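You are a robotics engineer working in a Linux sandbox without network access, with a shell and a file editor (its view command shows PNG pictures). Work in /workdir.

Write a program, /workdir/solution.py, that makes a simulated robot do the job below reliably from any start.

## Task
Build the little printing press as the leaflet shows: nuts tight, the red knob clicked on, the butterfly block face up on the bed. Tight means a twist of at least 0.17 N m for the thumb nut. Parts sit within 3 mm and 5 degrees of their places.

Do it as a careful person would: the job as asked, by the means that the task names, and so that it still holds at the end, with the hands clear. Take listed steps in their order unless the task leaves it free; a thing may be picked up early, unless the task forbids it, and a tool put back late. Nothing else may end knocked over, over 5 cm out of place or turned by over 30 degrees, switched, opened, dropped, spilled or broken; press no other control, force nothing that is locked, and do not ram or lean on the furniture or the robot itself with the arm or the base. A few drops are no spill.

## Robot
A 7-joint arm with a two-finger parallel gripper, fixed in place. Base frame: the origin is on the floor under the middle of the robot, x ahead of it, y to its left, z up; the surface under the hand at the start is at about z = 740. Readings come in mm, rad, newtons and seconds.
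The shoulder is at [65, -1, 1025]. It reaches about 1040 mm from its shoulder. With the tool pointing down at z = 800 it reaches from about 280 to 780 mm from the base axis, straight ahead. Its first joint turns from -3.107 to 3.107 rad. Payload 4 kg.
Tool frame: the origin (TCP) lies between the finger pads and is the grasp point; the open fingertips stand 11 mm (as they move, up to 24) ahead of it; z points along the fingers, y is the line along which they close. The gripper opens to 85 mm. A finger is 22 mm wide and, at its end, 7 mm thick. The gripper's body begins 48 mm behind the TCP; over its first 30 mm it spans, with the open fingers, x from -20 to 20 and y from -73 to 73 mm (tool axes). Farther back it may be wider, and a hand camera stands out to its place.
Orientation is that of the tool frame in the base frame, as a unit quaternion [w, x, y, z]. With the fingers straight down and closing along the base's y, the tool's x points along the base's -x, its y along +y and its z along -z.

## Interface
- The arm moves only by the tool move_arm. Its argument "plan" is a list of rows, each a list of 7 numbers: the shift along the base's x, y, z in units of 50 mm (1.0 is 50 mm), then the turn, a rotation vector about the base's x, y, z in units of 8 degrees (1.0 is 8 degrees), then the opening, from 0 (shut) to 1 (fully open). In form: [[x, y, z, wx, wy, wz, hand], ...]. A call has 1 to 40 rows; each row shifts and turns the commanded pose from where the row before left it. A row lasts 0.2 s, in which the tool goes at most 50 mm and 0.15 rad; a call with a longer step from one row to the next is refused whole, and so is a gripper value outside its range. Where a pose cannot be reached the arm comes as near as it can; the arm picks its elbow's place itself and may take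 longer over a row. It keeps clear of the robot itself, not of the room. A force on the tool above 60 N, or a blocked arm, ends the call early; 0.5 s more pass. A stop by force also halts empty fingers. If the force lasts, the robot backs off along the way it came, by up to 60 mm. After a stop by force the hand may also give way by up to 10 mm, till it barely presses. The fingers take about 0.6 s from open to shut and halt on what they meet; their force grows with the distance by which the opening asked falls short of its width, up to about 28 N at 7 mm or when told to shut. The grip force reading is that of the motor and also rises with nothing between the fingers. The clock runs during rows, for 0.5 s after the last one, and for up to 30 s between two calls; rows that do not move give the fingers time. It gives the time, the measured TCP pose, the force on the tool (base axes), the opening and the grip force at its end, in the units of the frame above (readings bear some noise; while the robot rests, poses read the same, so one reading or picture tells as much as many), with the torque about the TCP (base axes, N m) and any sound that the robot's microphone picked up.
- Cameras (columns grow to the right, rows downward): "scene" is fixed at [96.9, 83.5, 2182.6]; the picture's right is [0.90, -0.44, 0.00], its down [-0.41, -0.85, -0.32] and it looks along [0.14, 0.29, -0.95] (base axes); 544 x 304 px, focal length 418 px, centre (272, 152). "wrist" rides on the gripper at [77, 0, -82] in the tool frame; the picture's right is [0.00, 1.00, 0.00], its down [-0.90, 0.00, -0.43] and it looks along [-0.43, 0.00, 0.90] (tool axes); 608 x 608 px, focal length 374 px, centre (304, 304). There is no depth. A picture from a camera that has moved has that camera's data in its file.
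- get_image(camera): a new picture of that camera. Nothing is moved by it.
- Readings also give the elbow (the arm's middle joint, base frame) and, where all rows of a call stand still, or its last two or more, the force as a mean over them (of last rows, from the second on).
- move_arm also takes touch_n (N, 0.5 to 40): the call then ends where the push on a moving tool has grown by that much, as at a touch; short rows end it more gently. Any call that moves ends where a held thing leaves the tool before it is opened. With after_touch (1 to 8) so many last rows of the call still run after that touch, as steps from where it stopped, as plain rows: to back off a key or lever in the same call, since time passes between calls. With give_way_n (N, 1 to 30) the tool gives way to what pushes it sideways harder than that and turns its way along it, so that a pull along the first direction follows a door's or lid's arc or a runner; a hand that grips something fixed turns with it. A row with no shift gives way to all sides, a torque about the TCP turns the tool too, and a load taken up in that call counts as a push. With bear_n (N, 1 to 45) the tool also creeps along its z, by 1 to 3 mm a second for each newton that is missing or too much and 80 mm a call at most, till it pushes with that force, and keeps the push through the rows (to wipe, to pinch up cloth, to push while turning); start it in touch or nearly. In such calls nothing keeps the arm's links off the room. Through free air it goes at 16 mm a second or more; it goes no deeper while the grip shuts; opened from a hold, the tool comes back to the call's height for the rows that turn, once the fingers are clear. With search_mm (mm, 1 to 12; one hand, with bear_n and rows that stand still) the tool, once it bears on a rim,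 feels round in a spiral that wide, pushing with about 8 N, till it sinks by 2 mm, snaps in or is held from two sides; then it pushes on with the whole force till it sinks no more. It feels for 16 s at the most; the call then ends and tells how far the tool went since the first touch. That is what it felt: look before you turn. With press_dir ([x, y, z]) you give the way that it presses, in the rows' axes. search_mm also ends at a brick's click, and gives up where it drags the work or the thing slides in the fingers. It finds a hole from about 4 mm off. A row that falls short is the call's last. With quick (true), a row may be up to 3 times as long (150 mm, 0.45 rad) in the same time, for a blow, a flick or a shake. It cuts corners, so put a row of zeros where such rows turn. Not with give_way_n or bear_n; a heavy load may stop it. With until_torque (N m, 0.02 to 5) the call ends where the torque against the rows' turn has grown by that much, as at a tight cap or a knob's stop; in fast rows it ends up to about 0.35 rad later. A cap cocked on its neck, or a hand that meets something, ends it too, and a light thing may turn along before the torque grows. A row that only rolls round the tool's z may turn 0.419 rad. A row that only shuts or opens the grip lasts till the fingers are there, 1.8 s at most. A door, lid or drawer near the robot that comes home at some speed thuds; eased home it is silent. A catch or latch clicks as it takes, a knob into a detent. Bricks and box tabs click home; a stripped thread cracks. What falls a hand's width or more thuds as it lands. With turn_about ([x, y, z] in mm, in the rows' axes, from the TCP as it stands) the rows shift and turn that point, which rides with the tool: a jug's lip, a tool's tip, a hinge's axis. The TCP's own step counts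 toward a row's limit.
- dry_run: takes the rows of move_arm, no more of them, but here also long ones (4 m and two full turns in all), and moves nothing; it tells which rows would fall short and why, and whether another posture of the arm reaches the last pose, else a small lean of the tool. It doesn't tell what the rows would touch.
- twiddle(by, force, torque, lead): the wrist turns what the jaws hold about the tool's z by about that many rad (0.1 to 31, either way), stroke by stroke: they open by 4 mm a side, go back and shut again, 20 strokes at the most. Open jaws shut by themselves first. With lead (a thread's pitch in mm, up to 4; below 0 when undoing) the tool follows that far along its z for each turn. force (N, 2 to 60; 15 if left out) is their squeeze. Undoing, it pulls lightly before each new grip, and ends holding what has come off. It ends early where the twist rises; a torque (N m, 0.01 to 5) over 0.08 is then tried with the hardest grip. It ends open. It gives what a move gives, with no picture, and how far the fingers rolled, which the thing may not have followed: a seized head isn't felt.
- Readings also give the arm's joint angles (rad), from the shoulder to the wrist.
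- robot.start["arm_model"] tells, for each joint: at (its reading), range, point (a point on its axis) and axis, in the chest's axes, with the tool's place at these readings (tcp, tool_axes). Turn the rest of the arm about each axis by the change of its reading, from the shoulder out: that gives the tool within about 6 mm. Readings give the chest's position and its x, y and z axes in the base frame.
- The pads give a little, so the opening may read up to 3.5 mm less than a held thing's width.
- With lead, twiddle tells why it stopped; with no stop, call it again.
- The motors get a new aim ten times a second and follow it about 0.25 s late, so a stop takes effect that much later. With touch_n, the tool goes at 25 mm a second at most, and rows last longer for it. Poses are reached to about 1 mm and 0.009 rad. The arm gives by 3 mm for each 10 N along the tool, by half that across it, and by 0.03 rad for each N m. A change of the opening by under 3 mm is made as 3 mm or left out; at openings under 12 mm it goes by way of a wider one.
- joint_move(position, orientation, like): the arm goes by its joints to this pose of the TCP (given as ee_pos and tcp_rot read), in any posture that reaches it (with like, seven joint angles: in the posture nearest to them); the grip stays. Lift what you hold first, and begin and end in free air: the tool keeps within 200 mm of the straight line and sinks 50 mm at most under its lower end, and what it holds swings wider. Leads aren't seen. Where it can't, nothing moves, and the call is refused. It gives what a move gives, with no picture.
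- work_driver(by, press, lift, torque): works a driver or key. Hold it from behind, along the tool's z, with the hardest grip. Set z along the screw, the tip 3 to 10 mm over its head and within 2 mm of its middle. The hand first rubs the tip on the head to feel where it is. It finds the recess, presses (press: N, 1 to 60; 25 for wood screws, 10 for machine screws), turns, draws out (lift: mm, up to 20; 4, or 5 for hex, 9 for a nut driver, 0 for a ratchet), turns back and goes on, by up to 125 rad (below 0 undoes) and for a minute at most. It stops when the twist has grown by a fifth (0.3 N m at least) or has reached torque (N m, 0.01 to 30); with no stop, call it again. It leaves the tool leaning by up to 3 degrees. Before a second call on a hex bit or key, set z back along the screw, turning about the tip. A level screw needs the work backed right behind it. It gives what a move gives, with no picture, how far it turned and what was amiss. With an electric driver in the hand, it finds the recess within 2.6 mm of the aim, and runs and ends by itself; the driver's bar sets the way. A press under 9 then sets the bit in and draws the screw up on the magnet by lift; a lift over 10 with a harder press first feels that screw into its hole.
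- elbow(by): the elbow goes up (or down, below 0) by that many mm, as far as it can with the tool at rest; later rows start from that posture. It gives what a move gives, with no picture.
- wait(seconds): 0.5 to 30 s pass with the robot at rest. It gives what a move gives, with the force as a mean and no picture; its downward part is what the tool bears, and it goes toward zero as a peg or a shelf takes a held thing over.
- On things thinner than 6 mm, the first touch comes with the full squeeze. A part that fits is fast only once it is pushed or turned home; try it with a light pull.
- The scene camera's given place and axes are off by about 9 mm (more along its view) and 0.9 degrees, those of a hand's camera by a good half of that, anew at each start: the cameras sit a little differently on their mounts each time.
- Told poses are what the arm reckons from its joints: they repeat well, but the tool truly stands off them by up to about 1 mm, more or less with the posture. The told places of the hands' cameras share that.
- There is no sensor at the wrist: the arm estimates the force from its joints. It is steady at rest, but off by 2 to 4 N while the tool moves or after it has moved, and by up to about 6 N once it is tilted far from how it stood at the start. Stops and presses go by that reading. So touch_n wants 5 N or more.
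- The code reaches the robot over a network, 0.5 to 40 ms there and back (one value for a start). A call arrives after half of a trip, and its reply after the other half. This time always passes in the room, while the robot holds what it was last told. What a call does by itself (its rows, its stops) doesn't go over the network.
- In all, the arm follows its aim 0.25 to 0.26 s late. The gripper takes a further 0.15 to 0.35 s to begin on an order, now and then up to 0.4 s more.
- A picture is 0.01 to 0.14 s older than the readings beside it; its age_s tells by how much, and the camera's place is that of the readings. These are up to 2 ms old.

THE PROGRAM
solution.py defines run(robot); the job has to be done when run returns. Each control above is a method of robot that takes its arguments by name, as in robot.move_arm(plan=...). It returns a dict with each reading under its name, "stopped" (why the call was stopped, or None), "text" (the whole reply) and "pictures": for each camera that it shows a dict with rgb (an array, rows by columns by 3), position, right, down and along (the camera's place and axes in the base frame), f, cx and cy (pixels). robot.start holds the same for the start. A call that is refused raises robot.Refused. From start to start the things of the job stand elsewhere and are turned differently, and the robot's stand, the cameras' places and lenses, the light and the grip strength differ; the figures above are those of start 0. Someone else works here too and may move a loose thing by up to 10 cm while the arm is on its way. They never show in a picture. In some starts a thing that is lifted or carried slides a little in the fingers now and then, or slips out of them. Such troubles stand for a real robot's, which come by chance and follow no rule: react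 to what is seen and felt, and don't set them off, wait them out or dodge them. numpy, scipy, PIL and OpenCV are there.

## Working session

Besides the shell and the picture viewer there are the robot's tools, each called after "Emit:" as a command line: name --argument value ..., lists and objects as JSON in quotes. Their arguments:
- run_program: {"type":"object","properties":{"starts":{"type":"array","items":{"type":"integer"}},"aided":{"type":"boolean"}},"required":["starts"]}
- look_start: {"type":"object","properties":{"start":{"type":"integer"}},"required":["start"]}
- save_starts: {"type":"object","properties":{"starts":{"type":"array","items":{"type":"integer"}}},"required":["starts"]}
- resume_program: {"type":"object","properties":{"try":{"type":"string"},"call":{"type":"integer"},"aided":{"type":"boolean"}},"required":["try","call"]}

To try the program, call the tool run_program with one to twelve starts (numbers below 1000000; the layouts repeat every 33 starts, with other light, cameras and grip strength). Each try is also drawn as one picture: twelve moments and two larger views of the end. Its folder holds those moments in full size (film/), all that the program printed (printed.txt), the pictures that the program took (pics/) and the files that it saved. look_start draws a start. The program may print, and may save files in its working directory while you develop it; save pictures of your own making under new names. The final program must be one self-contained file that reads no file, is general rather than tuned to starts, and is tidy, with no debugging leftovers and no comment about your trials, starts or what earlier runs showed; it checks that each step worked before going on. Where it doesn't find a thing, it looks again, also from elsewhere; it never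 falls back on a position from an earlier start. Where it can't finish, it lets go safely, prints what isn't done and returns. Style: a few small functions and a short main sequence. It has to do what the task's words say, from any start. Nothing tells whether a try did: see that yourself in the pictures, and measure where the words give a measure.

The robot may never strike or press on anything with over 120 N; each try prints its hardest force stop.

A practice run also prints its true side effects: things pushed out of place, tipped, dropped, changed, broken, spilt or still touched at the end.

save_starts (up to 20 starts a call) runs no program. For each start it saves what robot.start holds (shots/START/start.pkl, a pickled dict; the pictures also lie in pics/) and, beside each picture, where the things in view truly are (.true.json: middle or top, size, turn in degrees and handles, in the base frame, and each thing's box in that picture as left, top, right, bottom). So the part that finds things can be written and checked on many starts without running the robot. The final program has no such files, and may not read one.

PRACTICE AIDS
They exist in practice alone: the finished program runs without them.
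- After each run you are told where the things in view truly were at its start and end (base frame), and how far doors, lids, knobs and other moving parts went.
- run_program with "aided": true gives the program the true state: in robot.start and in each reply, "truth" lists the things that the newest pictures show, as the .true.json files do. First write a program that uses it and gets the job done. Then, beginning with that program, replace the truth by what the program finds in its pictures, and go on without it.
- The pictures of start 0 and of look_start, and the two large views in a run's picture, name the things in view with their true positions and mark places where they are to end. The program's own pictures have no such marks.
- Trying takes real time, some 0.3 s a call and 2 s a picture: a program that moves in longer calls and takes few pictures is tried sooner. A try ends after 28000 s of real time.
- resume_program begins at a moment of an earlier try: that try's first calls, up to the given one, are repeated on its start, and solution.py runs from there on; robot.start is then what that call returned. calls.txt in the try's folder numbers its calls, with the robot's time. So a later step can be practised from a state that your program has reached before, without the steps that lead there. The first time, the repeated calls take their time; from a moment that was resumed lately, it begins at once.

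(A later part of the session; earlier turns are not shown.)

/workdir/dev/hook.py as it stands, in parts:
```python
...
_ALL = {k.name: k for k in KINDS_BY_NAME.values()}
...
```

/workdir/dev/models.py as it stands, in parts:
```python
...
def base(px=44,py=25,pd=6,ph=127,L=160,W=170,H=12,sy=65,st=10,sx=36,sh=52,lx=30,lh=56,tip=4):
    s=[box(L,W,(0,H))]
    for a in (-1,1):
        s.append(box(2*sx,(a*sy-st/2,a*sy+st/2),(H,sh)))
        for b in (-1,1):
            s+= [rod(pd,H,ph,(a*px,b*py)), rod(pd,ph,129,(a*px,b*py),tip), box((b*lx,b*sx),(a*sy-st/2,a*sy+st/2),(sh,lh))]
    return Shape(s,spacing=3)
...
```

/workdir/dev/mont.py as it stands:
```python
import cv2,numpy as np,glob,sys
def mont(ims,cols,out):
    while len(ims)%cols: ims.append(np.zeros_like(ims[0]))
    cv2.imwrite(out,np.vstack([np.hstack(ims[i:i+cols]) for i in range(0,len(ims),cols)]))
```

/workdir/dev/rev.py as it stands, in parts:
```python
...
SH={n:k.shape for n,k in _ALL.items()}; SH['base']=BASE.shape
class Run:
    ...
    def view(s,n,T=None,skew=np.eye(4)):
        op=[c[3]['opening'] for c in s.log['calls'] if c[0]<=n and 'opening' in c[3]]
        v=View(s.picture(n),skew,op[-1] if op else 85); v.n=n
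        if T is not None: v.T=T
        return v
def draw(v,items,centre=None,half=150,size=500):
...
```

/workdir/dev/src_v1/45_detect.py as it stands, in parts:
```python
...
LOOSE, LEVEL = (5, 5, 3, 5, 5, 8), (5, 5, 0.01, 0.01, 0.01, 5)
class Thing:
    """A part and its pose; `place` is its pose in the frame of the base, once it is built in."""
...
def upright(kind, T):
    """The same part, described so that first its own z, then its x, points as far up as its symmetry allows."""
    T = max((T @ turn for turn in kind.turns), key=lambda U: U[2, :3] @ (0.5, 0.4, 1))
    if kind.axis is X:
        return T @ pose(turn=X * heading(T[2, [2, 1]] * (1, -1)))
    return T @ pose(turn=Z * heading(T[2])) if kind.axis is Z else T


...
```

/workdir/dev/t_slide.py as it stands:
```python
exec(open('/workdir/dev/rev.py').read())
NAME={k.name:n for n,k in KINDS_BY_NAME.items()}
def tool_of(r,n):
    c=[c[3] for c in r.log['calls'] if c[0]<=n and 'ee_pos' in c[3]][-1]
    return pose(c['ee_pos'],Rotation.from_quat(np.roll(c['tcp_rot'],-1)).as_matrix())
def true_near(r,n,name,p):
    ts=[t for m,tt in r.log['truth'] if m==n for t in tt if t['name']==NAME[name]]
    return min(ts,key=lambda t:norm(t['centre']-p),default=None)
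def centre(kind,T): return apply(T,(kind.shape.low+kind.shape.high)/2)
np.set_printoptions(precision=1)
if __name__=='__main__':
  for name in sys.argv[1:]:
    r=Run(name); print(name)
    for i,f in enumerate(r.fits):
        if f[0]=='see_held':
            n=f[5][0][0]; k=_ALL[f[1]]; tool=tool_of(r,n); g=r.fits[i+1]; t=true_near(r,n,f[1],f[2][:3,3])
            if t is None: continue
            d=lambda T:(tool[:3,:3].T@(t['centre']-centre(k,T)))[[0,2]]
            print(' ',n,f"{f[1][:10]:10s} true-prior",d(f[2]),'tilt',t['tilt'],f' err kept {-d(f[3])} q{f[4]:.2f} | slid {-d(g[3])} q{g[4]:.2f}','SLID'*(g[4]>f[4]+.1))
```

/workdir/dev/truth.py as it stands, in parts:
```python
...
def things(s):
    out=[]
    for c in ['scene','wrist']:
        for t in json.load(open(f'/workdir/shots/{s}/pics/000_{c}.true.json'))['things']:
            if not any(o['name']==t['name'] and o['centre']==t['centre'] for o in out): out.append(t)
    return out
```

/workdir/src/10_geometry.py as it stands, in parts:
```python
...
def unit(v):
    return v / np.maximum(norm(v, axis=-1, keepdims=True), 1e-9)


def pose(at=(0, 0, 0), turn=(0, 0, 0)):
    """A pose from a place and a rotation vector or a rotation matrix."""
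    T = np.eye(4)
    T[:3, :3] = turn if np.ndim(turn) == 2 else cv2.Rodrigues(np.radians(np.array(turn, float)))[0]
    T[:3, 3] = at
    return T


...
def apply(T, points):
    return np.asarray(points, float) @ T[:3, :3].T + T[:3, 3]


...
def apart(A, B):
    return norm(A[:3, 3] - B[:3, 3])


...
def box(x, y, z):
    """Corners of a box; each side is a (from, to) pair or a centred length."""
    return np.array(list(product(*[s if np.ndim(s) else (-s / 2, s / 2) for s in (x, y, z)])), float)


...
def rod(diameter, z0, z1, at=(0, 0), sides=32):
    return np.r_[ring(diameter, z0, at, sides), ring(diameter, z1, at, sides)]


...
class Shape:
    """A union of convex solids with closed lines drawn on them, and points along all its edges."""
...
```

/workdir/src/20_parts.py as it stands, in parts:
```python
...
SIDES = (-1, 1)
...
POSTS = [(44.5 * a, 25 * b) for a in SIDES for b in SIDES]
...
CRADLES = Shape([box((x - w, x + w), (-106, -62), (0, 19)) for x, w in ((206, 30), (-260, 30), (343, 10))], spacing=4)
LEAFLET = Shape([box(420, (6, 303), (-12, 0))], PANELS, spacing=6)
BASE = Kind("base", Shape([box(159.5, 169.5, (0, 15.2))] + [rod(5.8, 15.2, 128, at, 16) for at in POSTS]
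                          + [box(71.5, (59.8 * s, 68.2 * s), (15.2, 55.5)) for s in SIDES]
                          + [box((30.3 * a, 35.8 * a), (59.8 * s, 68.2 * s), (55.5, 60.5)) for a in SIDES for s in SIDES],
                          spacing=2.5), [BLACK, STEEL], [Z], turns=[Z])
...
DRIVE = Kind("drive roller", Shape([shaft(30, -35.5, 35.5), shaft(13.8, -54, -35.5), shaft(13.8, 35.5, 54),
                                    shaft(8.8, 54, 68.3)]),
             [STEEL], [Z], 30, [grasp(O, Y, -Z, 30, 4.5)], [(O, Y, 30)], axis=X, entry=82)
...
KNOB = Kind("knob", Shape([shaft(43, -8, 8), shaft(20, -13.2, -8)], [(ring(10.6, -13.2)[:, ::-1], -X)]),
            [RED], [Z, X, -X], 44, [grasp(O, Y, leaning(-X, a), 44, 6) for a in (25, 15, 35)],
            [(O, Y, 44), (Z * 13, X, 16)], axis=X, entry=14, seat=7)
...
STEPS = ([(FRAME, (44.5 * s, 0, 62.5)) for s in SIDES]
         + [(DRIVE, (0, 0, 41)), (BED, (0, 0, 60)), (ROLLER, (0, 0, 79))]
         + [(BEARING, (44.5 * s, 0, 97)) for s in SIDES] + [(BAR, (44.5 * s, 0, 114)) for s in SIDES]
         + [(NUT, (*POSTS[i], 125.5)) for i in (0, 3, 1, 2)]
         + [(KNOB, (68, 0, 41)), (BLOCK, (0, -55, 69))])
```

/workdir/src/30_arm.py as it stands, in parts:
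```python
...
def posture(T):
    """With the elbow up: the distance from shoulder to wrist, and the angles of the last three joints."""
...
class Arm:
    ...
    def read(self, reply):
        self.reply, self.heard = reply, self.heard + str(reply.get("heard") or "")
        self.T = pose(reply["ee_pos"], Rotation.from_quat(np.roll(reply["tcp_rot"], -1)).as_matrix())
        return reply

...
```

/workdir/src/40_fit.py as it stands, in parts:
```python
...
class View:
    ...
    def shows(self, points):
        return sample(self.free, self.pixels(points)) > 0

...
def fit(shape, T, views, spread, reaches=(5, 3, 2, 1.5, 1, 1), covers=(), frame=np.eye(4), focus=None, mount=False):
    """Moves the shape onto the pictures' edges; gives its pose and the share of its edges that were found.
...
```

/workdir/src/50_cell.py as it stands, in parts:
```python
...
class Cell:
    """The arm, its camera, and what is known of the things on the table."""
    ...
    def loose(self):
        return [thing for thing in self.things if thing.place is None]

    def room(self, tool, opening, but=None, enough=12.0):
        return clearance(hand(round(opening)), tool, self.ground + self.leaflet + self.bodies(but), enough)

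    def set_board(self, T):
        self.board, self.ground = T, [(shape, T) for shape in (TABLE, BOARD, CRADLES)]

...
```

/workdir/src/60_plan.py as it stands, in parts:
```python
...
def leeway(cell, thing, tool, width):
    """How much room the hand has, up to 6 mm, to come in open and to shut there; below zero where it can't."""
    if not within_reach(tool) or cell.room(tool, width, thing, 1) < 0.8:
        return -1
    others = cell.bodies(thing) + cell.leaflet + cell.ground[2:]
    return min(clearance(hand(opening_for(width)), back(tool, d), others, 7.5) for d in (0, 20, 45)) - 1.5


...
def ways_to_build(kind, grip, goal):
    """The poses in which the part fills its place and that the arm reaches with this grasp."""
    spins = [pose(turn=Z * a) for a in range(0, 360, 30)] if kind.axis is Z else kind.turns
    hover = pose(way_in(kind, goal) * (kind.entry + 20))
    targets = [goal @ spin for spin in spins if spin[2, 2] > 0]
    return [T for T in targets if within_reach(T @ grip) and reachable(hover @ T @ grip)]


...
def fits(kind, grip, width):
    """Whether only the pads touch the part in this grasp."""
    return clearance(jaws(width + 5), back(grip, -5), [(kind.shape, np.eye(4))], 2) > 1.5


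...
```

View /workdir/pics/a.png

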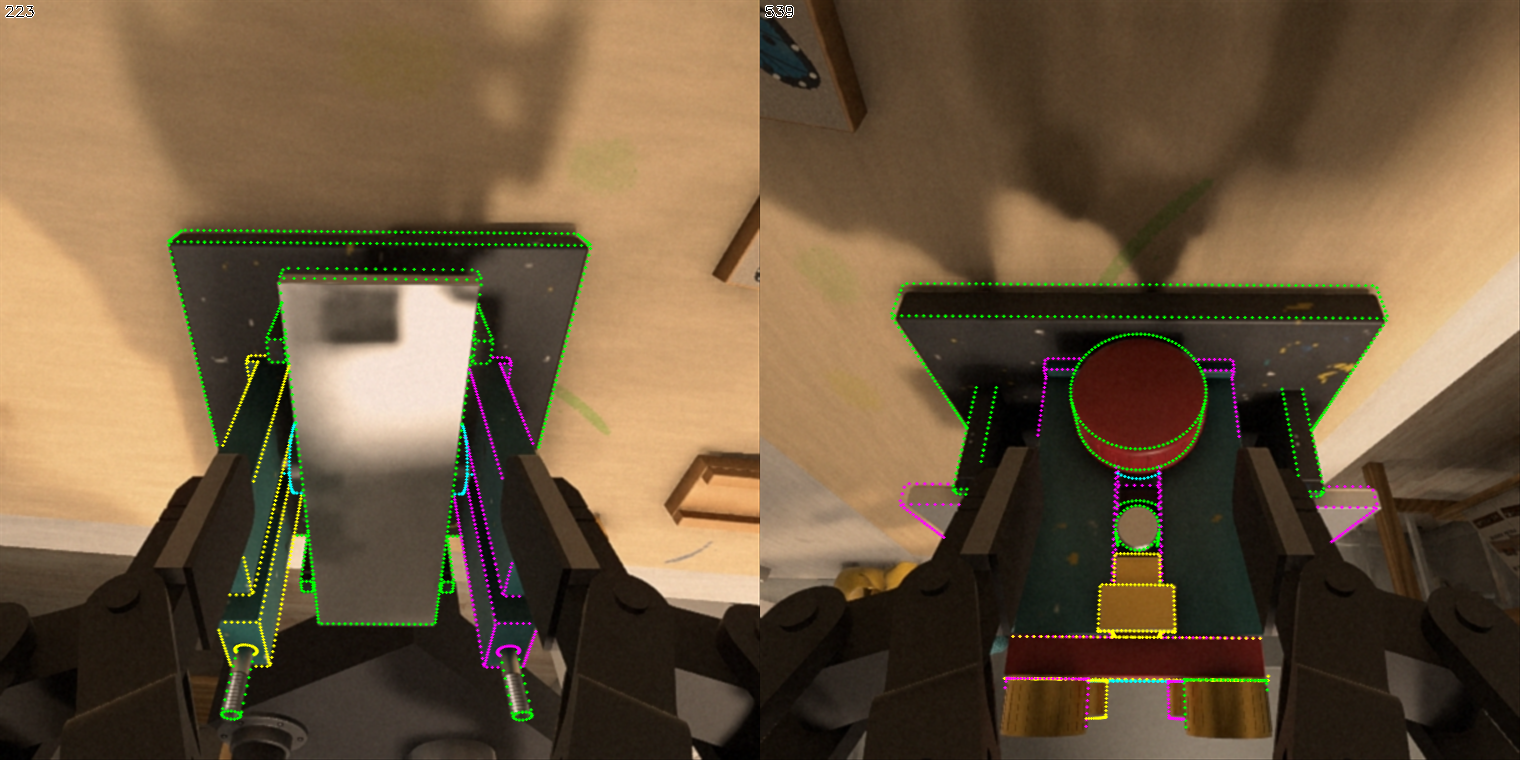

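```bash
cd /workdir && cat > dev/t_plate.py <<'EOF'
exec(open('/workdir/dev/t_slide.py').read().split("if __name__")[0])
def model(p):
    px,py,z0,z1,top=p
    return Shape([box(px,py,(z0,z1))]+[rod(5.8,z1,top,at,16) for at in POSTS]+[box(71.5,(59.8*s,68.2*s),(z1,55.5)) for s in SIDES]
      +[box((30.3*a,35.8*a),(59.8*s,68.2*s),(55.5,60.5)) for a in SIDES for s in SIDES],spacing=2.5)
D=[]
for name in sys.argv[1:]:
    r=Run(name); B0=r.log['states'][0]['base']; sk=r.log['states'][0]['skew']
    cal=[r.view(n,skew=sk) for n in r.ns[:17]]; S=[]
    for i,f in enumerate(r.fits):
        if f[0]!='see_base': continue
        n,T=f[5][0]; v=r.view(n,T); st=[s for s in r.log['states'] if s['n']<n][-1]
        if st['step'] not in (0,2,3,5,7,9,13,14): continue
        others=[(_ALL[k].shape,B0@p) for k,U,p in st['things'] if p is not None]
        held=r.fits[i-2][0]=='see_held' and r.fits[i-2][5][0][0]==n
        g=r.fits[i-2] if held else r.fits[i+1]; others.append((SH[g[1]],g[3]))
        kind,at=STEPS[st['step']]; site=apply(B0,at)+(Z*(kind.entry+kind.shape.low[2])*(kind is not KNOB) if held else 0)
        S.append((st['step'],v,others,site))
    D.append((B0,cal,S))
np.set_printoptions(precision=2)
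for p in [(159.5,169.5,0,15.2,128),(159.5,169.5,1.5,15.2,128),(159.5,169.5,3,15.2,128),(159.5,169.5,4,15.2,128),(159.5,169.5,3,15.7,128),(159,169,3,15.7,128),(159,169,2,15.5,128)]:
    m=model(p); Q=[]; E={}; C=[]
    for B0,cal,S in D:
        old=[v.T for v in cal]; B,q=fit(m,B0,cal,(20,20,.01,.01,.01,10),(3,2,1.5,1,1,1),mount=True); C.append(q); sk=inv(cal[0].told)@cal[0].T
        for v,T in zip(cal,old): v.T=T
        for step,v,others,site in S:
            v.T=v.told@sk
            U,q=fit(m,B,[v],(4,4,.02,.01,.01,.5),covers=others,focus=site); Q.append(q)
            E.setdefault(step,[]).append((apply(U@inv(B),site)-site)@unit((site-v.T[:3,3])*(1,1,0)))
    print(p,'cal',np.mean(C).round(3),'single',np.mean(Q).round(3),np.array([np.mean(e) for e in E.values()]),flush=True)
EOF
time OMP_NUM_THREADS=1 python dev/t_plate.py 023_start170 023_start171 023_start172 023_start178
```

```text
(159.5, 169.5, 0, 15.2, 128) cal 0.734 single 0.718 [ 0.33 -0.17  1.23 -0.09 -0.17  0.14  1.22  0.43]
(159.5, 169.5, 1.5, 15.2, 128) cal 0.752 single 0.702 [ 0.17 -0.14  0.89 -0.06 -0.12  0.16  0.29  0.34]
(159.5, 169.5, 3, 15.2, 128) cal 0.768 single 0.719 [ 0.04 -0.11  0.32 -0.05 -0.1   0.19  0.81  0.23]
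(159.5, 169.5, 4, 15.2, 128) cal 0.768 single 0.71 [-0.   -0.1  -0.15 -0.06 -0.09  0.19 -0.04  0.22]
(159.5, 169.5, 3, 15.7, 128) cal 0.762 single 0.714 [ 0.14 -0.07  0.42  0.06 -0.01  0.23  0.78  0.34]
(159, 169, 3, 15.7, 128) cal 0.768 single 0.714 [ 0.12 -0.27  0.19 -0.23 -0.27  0.05  0.18  0.1 ]
(159, 169, 2, 15.5, 128) cal 0.764 single 0.703 [ 0.13 -0.3   0.49 -0.29 -0.31  0.04 -0.11  0.14]
real	0m30.010s
user	0m29.266s
sys	0m0.682s
```

```bash
cd /workdir && sed -i 's/^for p in \[.*\]:$/for p in [(159.5,169.5,3.6,15.3,128),(159.3,169.3,3.7,15.4,128),(159.3,169.3,4.2,15.4,128),(159.5,169.5,4.5,15.5,128),(159,169,3.7,15.2,128),(159.3,169.3,3.7,15.4,128.6)]:/' dev/t_plate.py && OMP_NUM_THREADS=1 python dev/t_plate.py 023_start170 023_start171 023_start172 023_start178
```

```text
(159.5, 169.5, 3.6, 15.3, 128) cal 0.768 single 0.714 [ 0.01 -0.09 -0.06 -0.03 -0.08  0.19  0.28  0.25]
(159.3, 169.3, 3.7, 15.4, 128) cal 0.769 single 0.712 [ 0.05 -0.17 -0.01 -0.13 -0.18  0.12 -0.04  0.16]
(159.3, 169.3, 4.2, 15.4, 128) cal 0.765 single 0.706 [ 0.04 -0.17 -0.12 -0.13 -0.18  0.12 -0.44  0.15]
(159.5, 169.5, 4.5, 15.5, 128) cal 0.762 single 0.704 [ 0.03 -0.09 -0.06 -0.01 -0.07  0.2  -0.47  0.25]
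(159, 169, 3.7, 15.2, 128) cal 0.764 single 0.703 [ 0.03 -0.31 -0.21 -0.36 -0.38  0.05 -0.28 -0.03]
(159.3, 169.3, 3.7, 15.4, 128.6) cal 0.766 single 0.708 [ 0.06 -0.16  0.03 -0.28 -0.16  0.12  0.07  0.22]
```

```bash
cd /workdir && python - <<'EOF'
s=open('src/20_parts.py').read()
s=s.replace("""Shape([box(159.5, 169.5, (0, 15.2))] + [rod(5.8, 15.2, 128, at, 16) for at in POSTS]
                          + [box(71.5, (59.8 * s, 68.2 * s), (15.2, 55.5)) for s in SIDES]""","""Shape([box(100, 100, (0, 3.7)), box(159.5, 169.5, (3.7, 15.3))]
                          + [rod(5.8, 15.3, 128, at, 16) for at in POSTS]
                          + [box(71.5, (59.8 * s, 68.2 * s), (15.3, 55.5)) for s in SIDES]""")
open('src/20_parts.py','w').write(s)
EOF
cat >> dev/rev.py <<'EOF'
def note(*a): print('   note',*a)
def cell_at(r,n):
    """the cell as it was at the last saved state before call n, with the later examinations put in"""
    s=[s for s in r.log['states'] if s['n']<=n][-1]; cell=Cell.__new__(Cell); cell.hold=None
    cell.skew,cell.base,cell.wood,cell.leaflet=s['skew'],Thing(BASE,s['base']),s['wood'],[(LEAFLET,s['leaflet'])]; cell.set_board(s['board']); cell.things=[]
    for name,T,place in s['things']: cell.things.append(Thing(_ALL[name],T)); cell.things[-1].place=place
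    for f in r.fits:
        if f[0] in('examine','levelled') and s['n']<f[5][0][0]<=n:
            t=min((t for t in cell.loose() if t.kind.name==f[1]),key=lambda t:apart(t.T,f[3])); t.T=upright(t.kind,f[3]); cell.last=t
    return cell
EOF
cat > dev/t6.py <<'EOF'
exec(open('/workdir/dev/rev.py').read())
for name,n in (('023_start170',78),('023_start171',105),('023_start172',87),('023_start178',79)):
    cell=cell_at(Run(name),n); t=cell.last; goal=cell.base.T@pose((0,0,41))
    print(name,t.T[2],apply(inv(cell.board),t.T[:3,3]))
    for g in DRIVE.grasps:
        print('  ',np.array(posture(t.T@g)),np.array(posture(goal@g)),len(ways_to_build(DRIVE,g,goal)),round(leeway(cell,t,t.T@g,30),2),round(cell.room(t.T@g,30,t,3),2),round(cell.room(goal@g,36,t,3),2))
EOF
OMP_NUM_THREADS=1 python dev/t6.py
```

```text
023_start170 [ -0.    -0.     1.   773.11] [198.43 -83.81  24.15]
   [446.21   0.39  35.53  99.14] [ 455.56    0.     38.77 -113.34] 1 -1 0.61 3
   [446.21   0.39  35.53 -80.86] [455.56   0.    38.77  66.66] 1 -1 0.61 3
023_start171 [ -0.     0.     1.   773.01] [197.74 -84.11  24.03]
   [445.13   0.14  35.37  99.03] [495.19   0.03  43.4   80.21] 1 -1 0.51 3
   [445.13   0.14  35.37 -80.97] [495.19   0.03  43.4  -99.79] 1 -1 0.51 3
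023_start172 [ -0.    -0.     1.   772.77] [199.37 -84.17  23.78]
   [426.1    0.14  33.13 113.7 ] [419.68   0.02  34.75 -90.21] 1 -1 0.26 3
   [426.1    0.14  33.13 -66.3 ] [419.68   0.02  34.75  89.79] 1 -1 0.26 3
023_start178 [  0.    -0.     1.   772.93] [199.15 -83.74  23.95]
   [415.82   0.33  31.85 112.37] [502.04   0.    44.22  85.19] 1 -1 0.41 3
   [415.82   0.33  31.85 -67.63] [502.04   0.    44.22 -94.81] 1 -1 0.41 3
```

```bash
cd /workdir && cat > dev/v4.py <<'EOF'
exec(open('/workdir/dev/rev.py').read())
ims=[]
r=Run('023_start178'); s=r.log['states'][0]; B=s['board']
for x,ns in((206,[n for n in r.ns if 74<n<83]+[n for n in r.ns if 175<n<198]),(-260,[n for n in r.ns if 175<n<198]),(343,[n for n in r.ns if 572<n<584]+[n for n in r.ns if n>596])):
    p=apply(B,(x,-84,10)); V=[r.view(n,skew=s['skew']) for n in ns]; V=[v for v in V if v.shows(p+box(40,40,0)[None]).all()]
    V=sorted(V,key=lambda v:norm(v.T[:3,3]-p)); 
    for v in (V[1:2]+V[3:5] if x==206 else V[:1] if x<0 else V[:2]): ims.append(draw(v,[(CRADLES,B)],p,55*374/norm(v.T[:3,3]-p),420))
mont(ims,3,'pics/a.png')
EOF
OMP_NUM_THREADS=1 python dev/v4.py
```

```text
(no output)
```

View /workdir/pics/a.png

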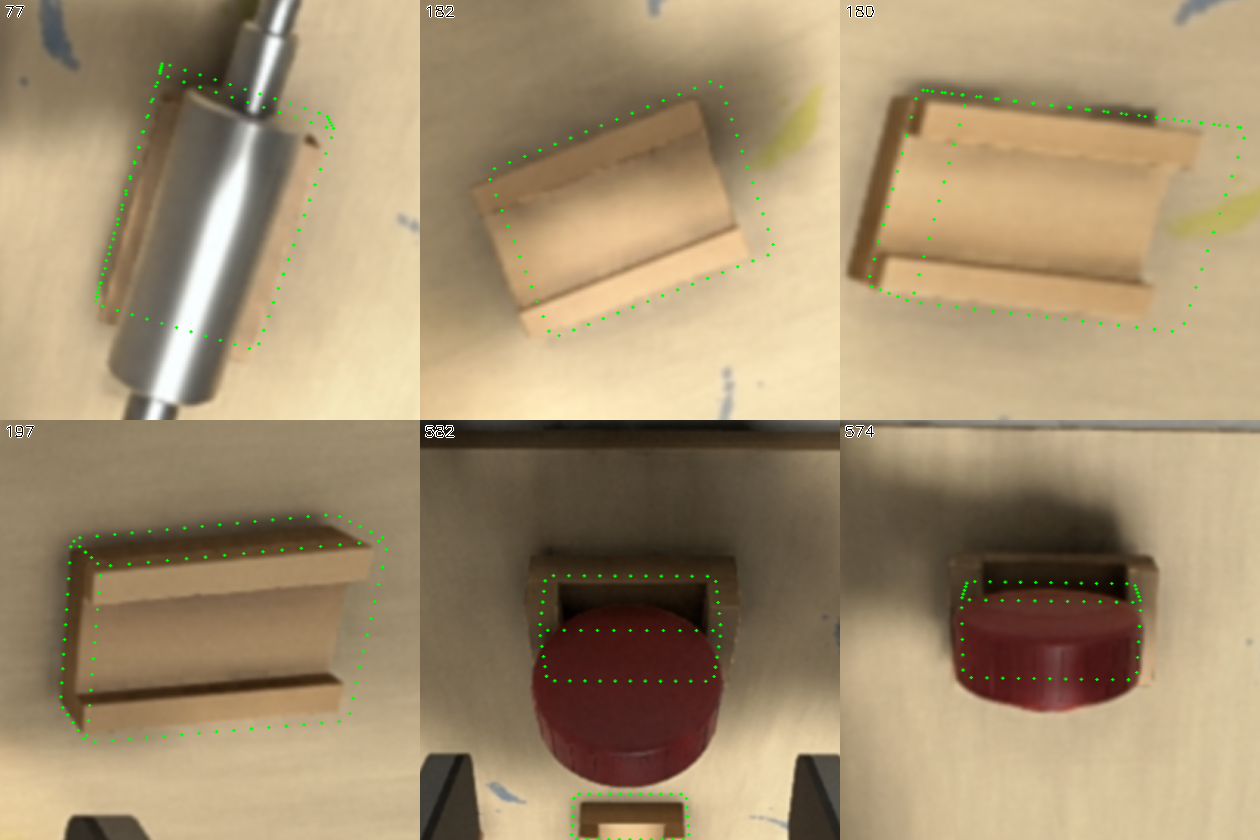

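```bash
cd /workdir && cat > dev/t7.py <<'EOF'
exec(open('/workdir/dev/rev.py').read())
def cr(L,W,w,h,f): return Shape([box(L,W,(0,f))]+[box(L,(s*(W/2-w),s*W/2),(f,h)) for s in SIDES],spacing=1.5)
for name,lo,hi in(('023_start178',175,232),('023_start170',221,241)):
  r=Run(name); s=r.log['states'][0]; B=s['board']; VV=[r.view(n,skew=s['skew']) for n in r.ns if lo<n<hi]
  for x in (206,-260):
    p=apply(B,(x,-84,10)); V=[v for v in VV if v.shows(p+box(40,40,0)[None]).all()]; V=sorted(V,key=lambda v:norm(v.T[:3,3]-p))[:8]; res=[]
    for L,W,w,h in product((56,60),(36,38,40,42),(6,8),(12,14,16,18)):
        T,q=fit(cr(L,W,w,h,10),B@pose((x,-84,0)),V,LEVEL,(4,2,1.5,1)); res.append((round(q,2),L,W,w,h,apply(inv(B),T[:3,3]).round(1)))
    print(name,len(V),*sorted(res,key=lambda a:-a[0])[:3],sep='\n   ')
EOF
OMP_NUM_THREADS=1 python dev/t7.py
```

```text
023_start178
   8
   (0.62, 60, 40, 8, 16, array([200.1, -84.3,   0. ]))
   (0.61, 60, 42, 8, 14, array([200.1, -85.2,   0. ]))
   (0.6, 60, 40, 6, 14, array([200.2, -84.5,   0. ]))
023_start178
   8
   (0.64, 60, 42, 8, 16, array([-260.5,  -85.1,   -0. ]))
   (0.62, 60, 40, 8, 16, array([-260.5,  -84.5,    0. ]))
   (0.61, 60, 42, 8, 14, array([-260.4,  -85.4,    0. ]))
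023_start170
   5
   (0.57, 60, 42, 8, 14, array([199.7, -85.3,   0. ]))
   (0.55, 60, 40, 6, 16, array([199.7, -84.2,  -0. ]))
   (0.55, 60, 42, 8, 16, array([199.7, -85. ,  -0. ]))
023_start170
   2
   (0.61, 60, 42, 8, 12, array([-260.3,  -85.2,    0. ]))
   (0.61, 60, 42, 8, 14, array([-260.3,  -85.2,    0. ]))
   (0.6, 60, 42, 8, 16, array([-260.4,  -85.1,    0. ]))
```

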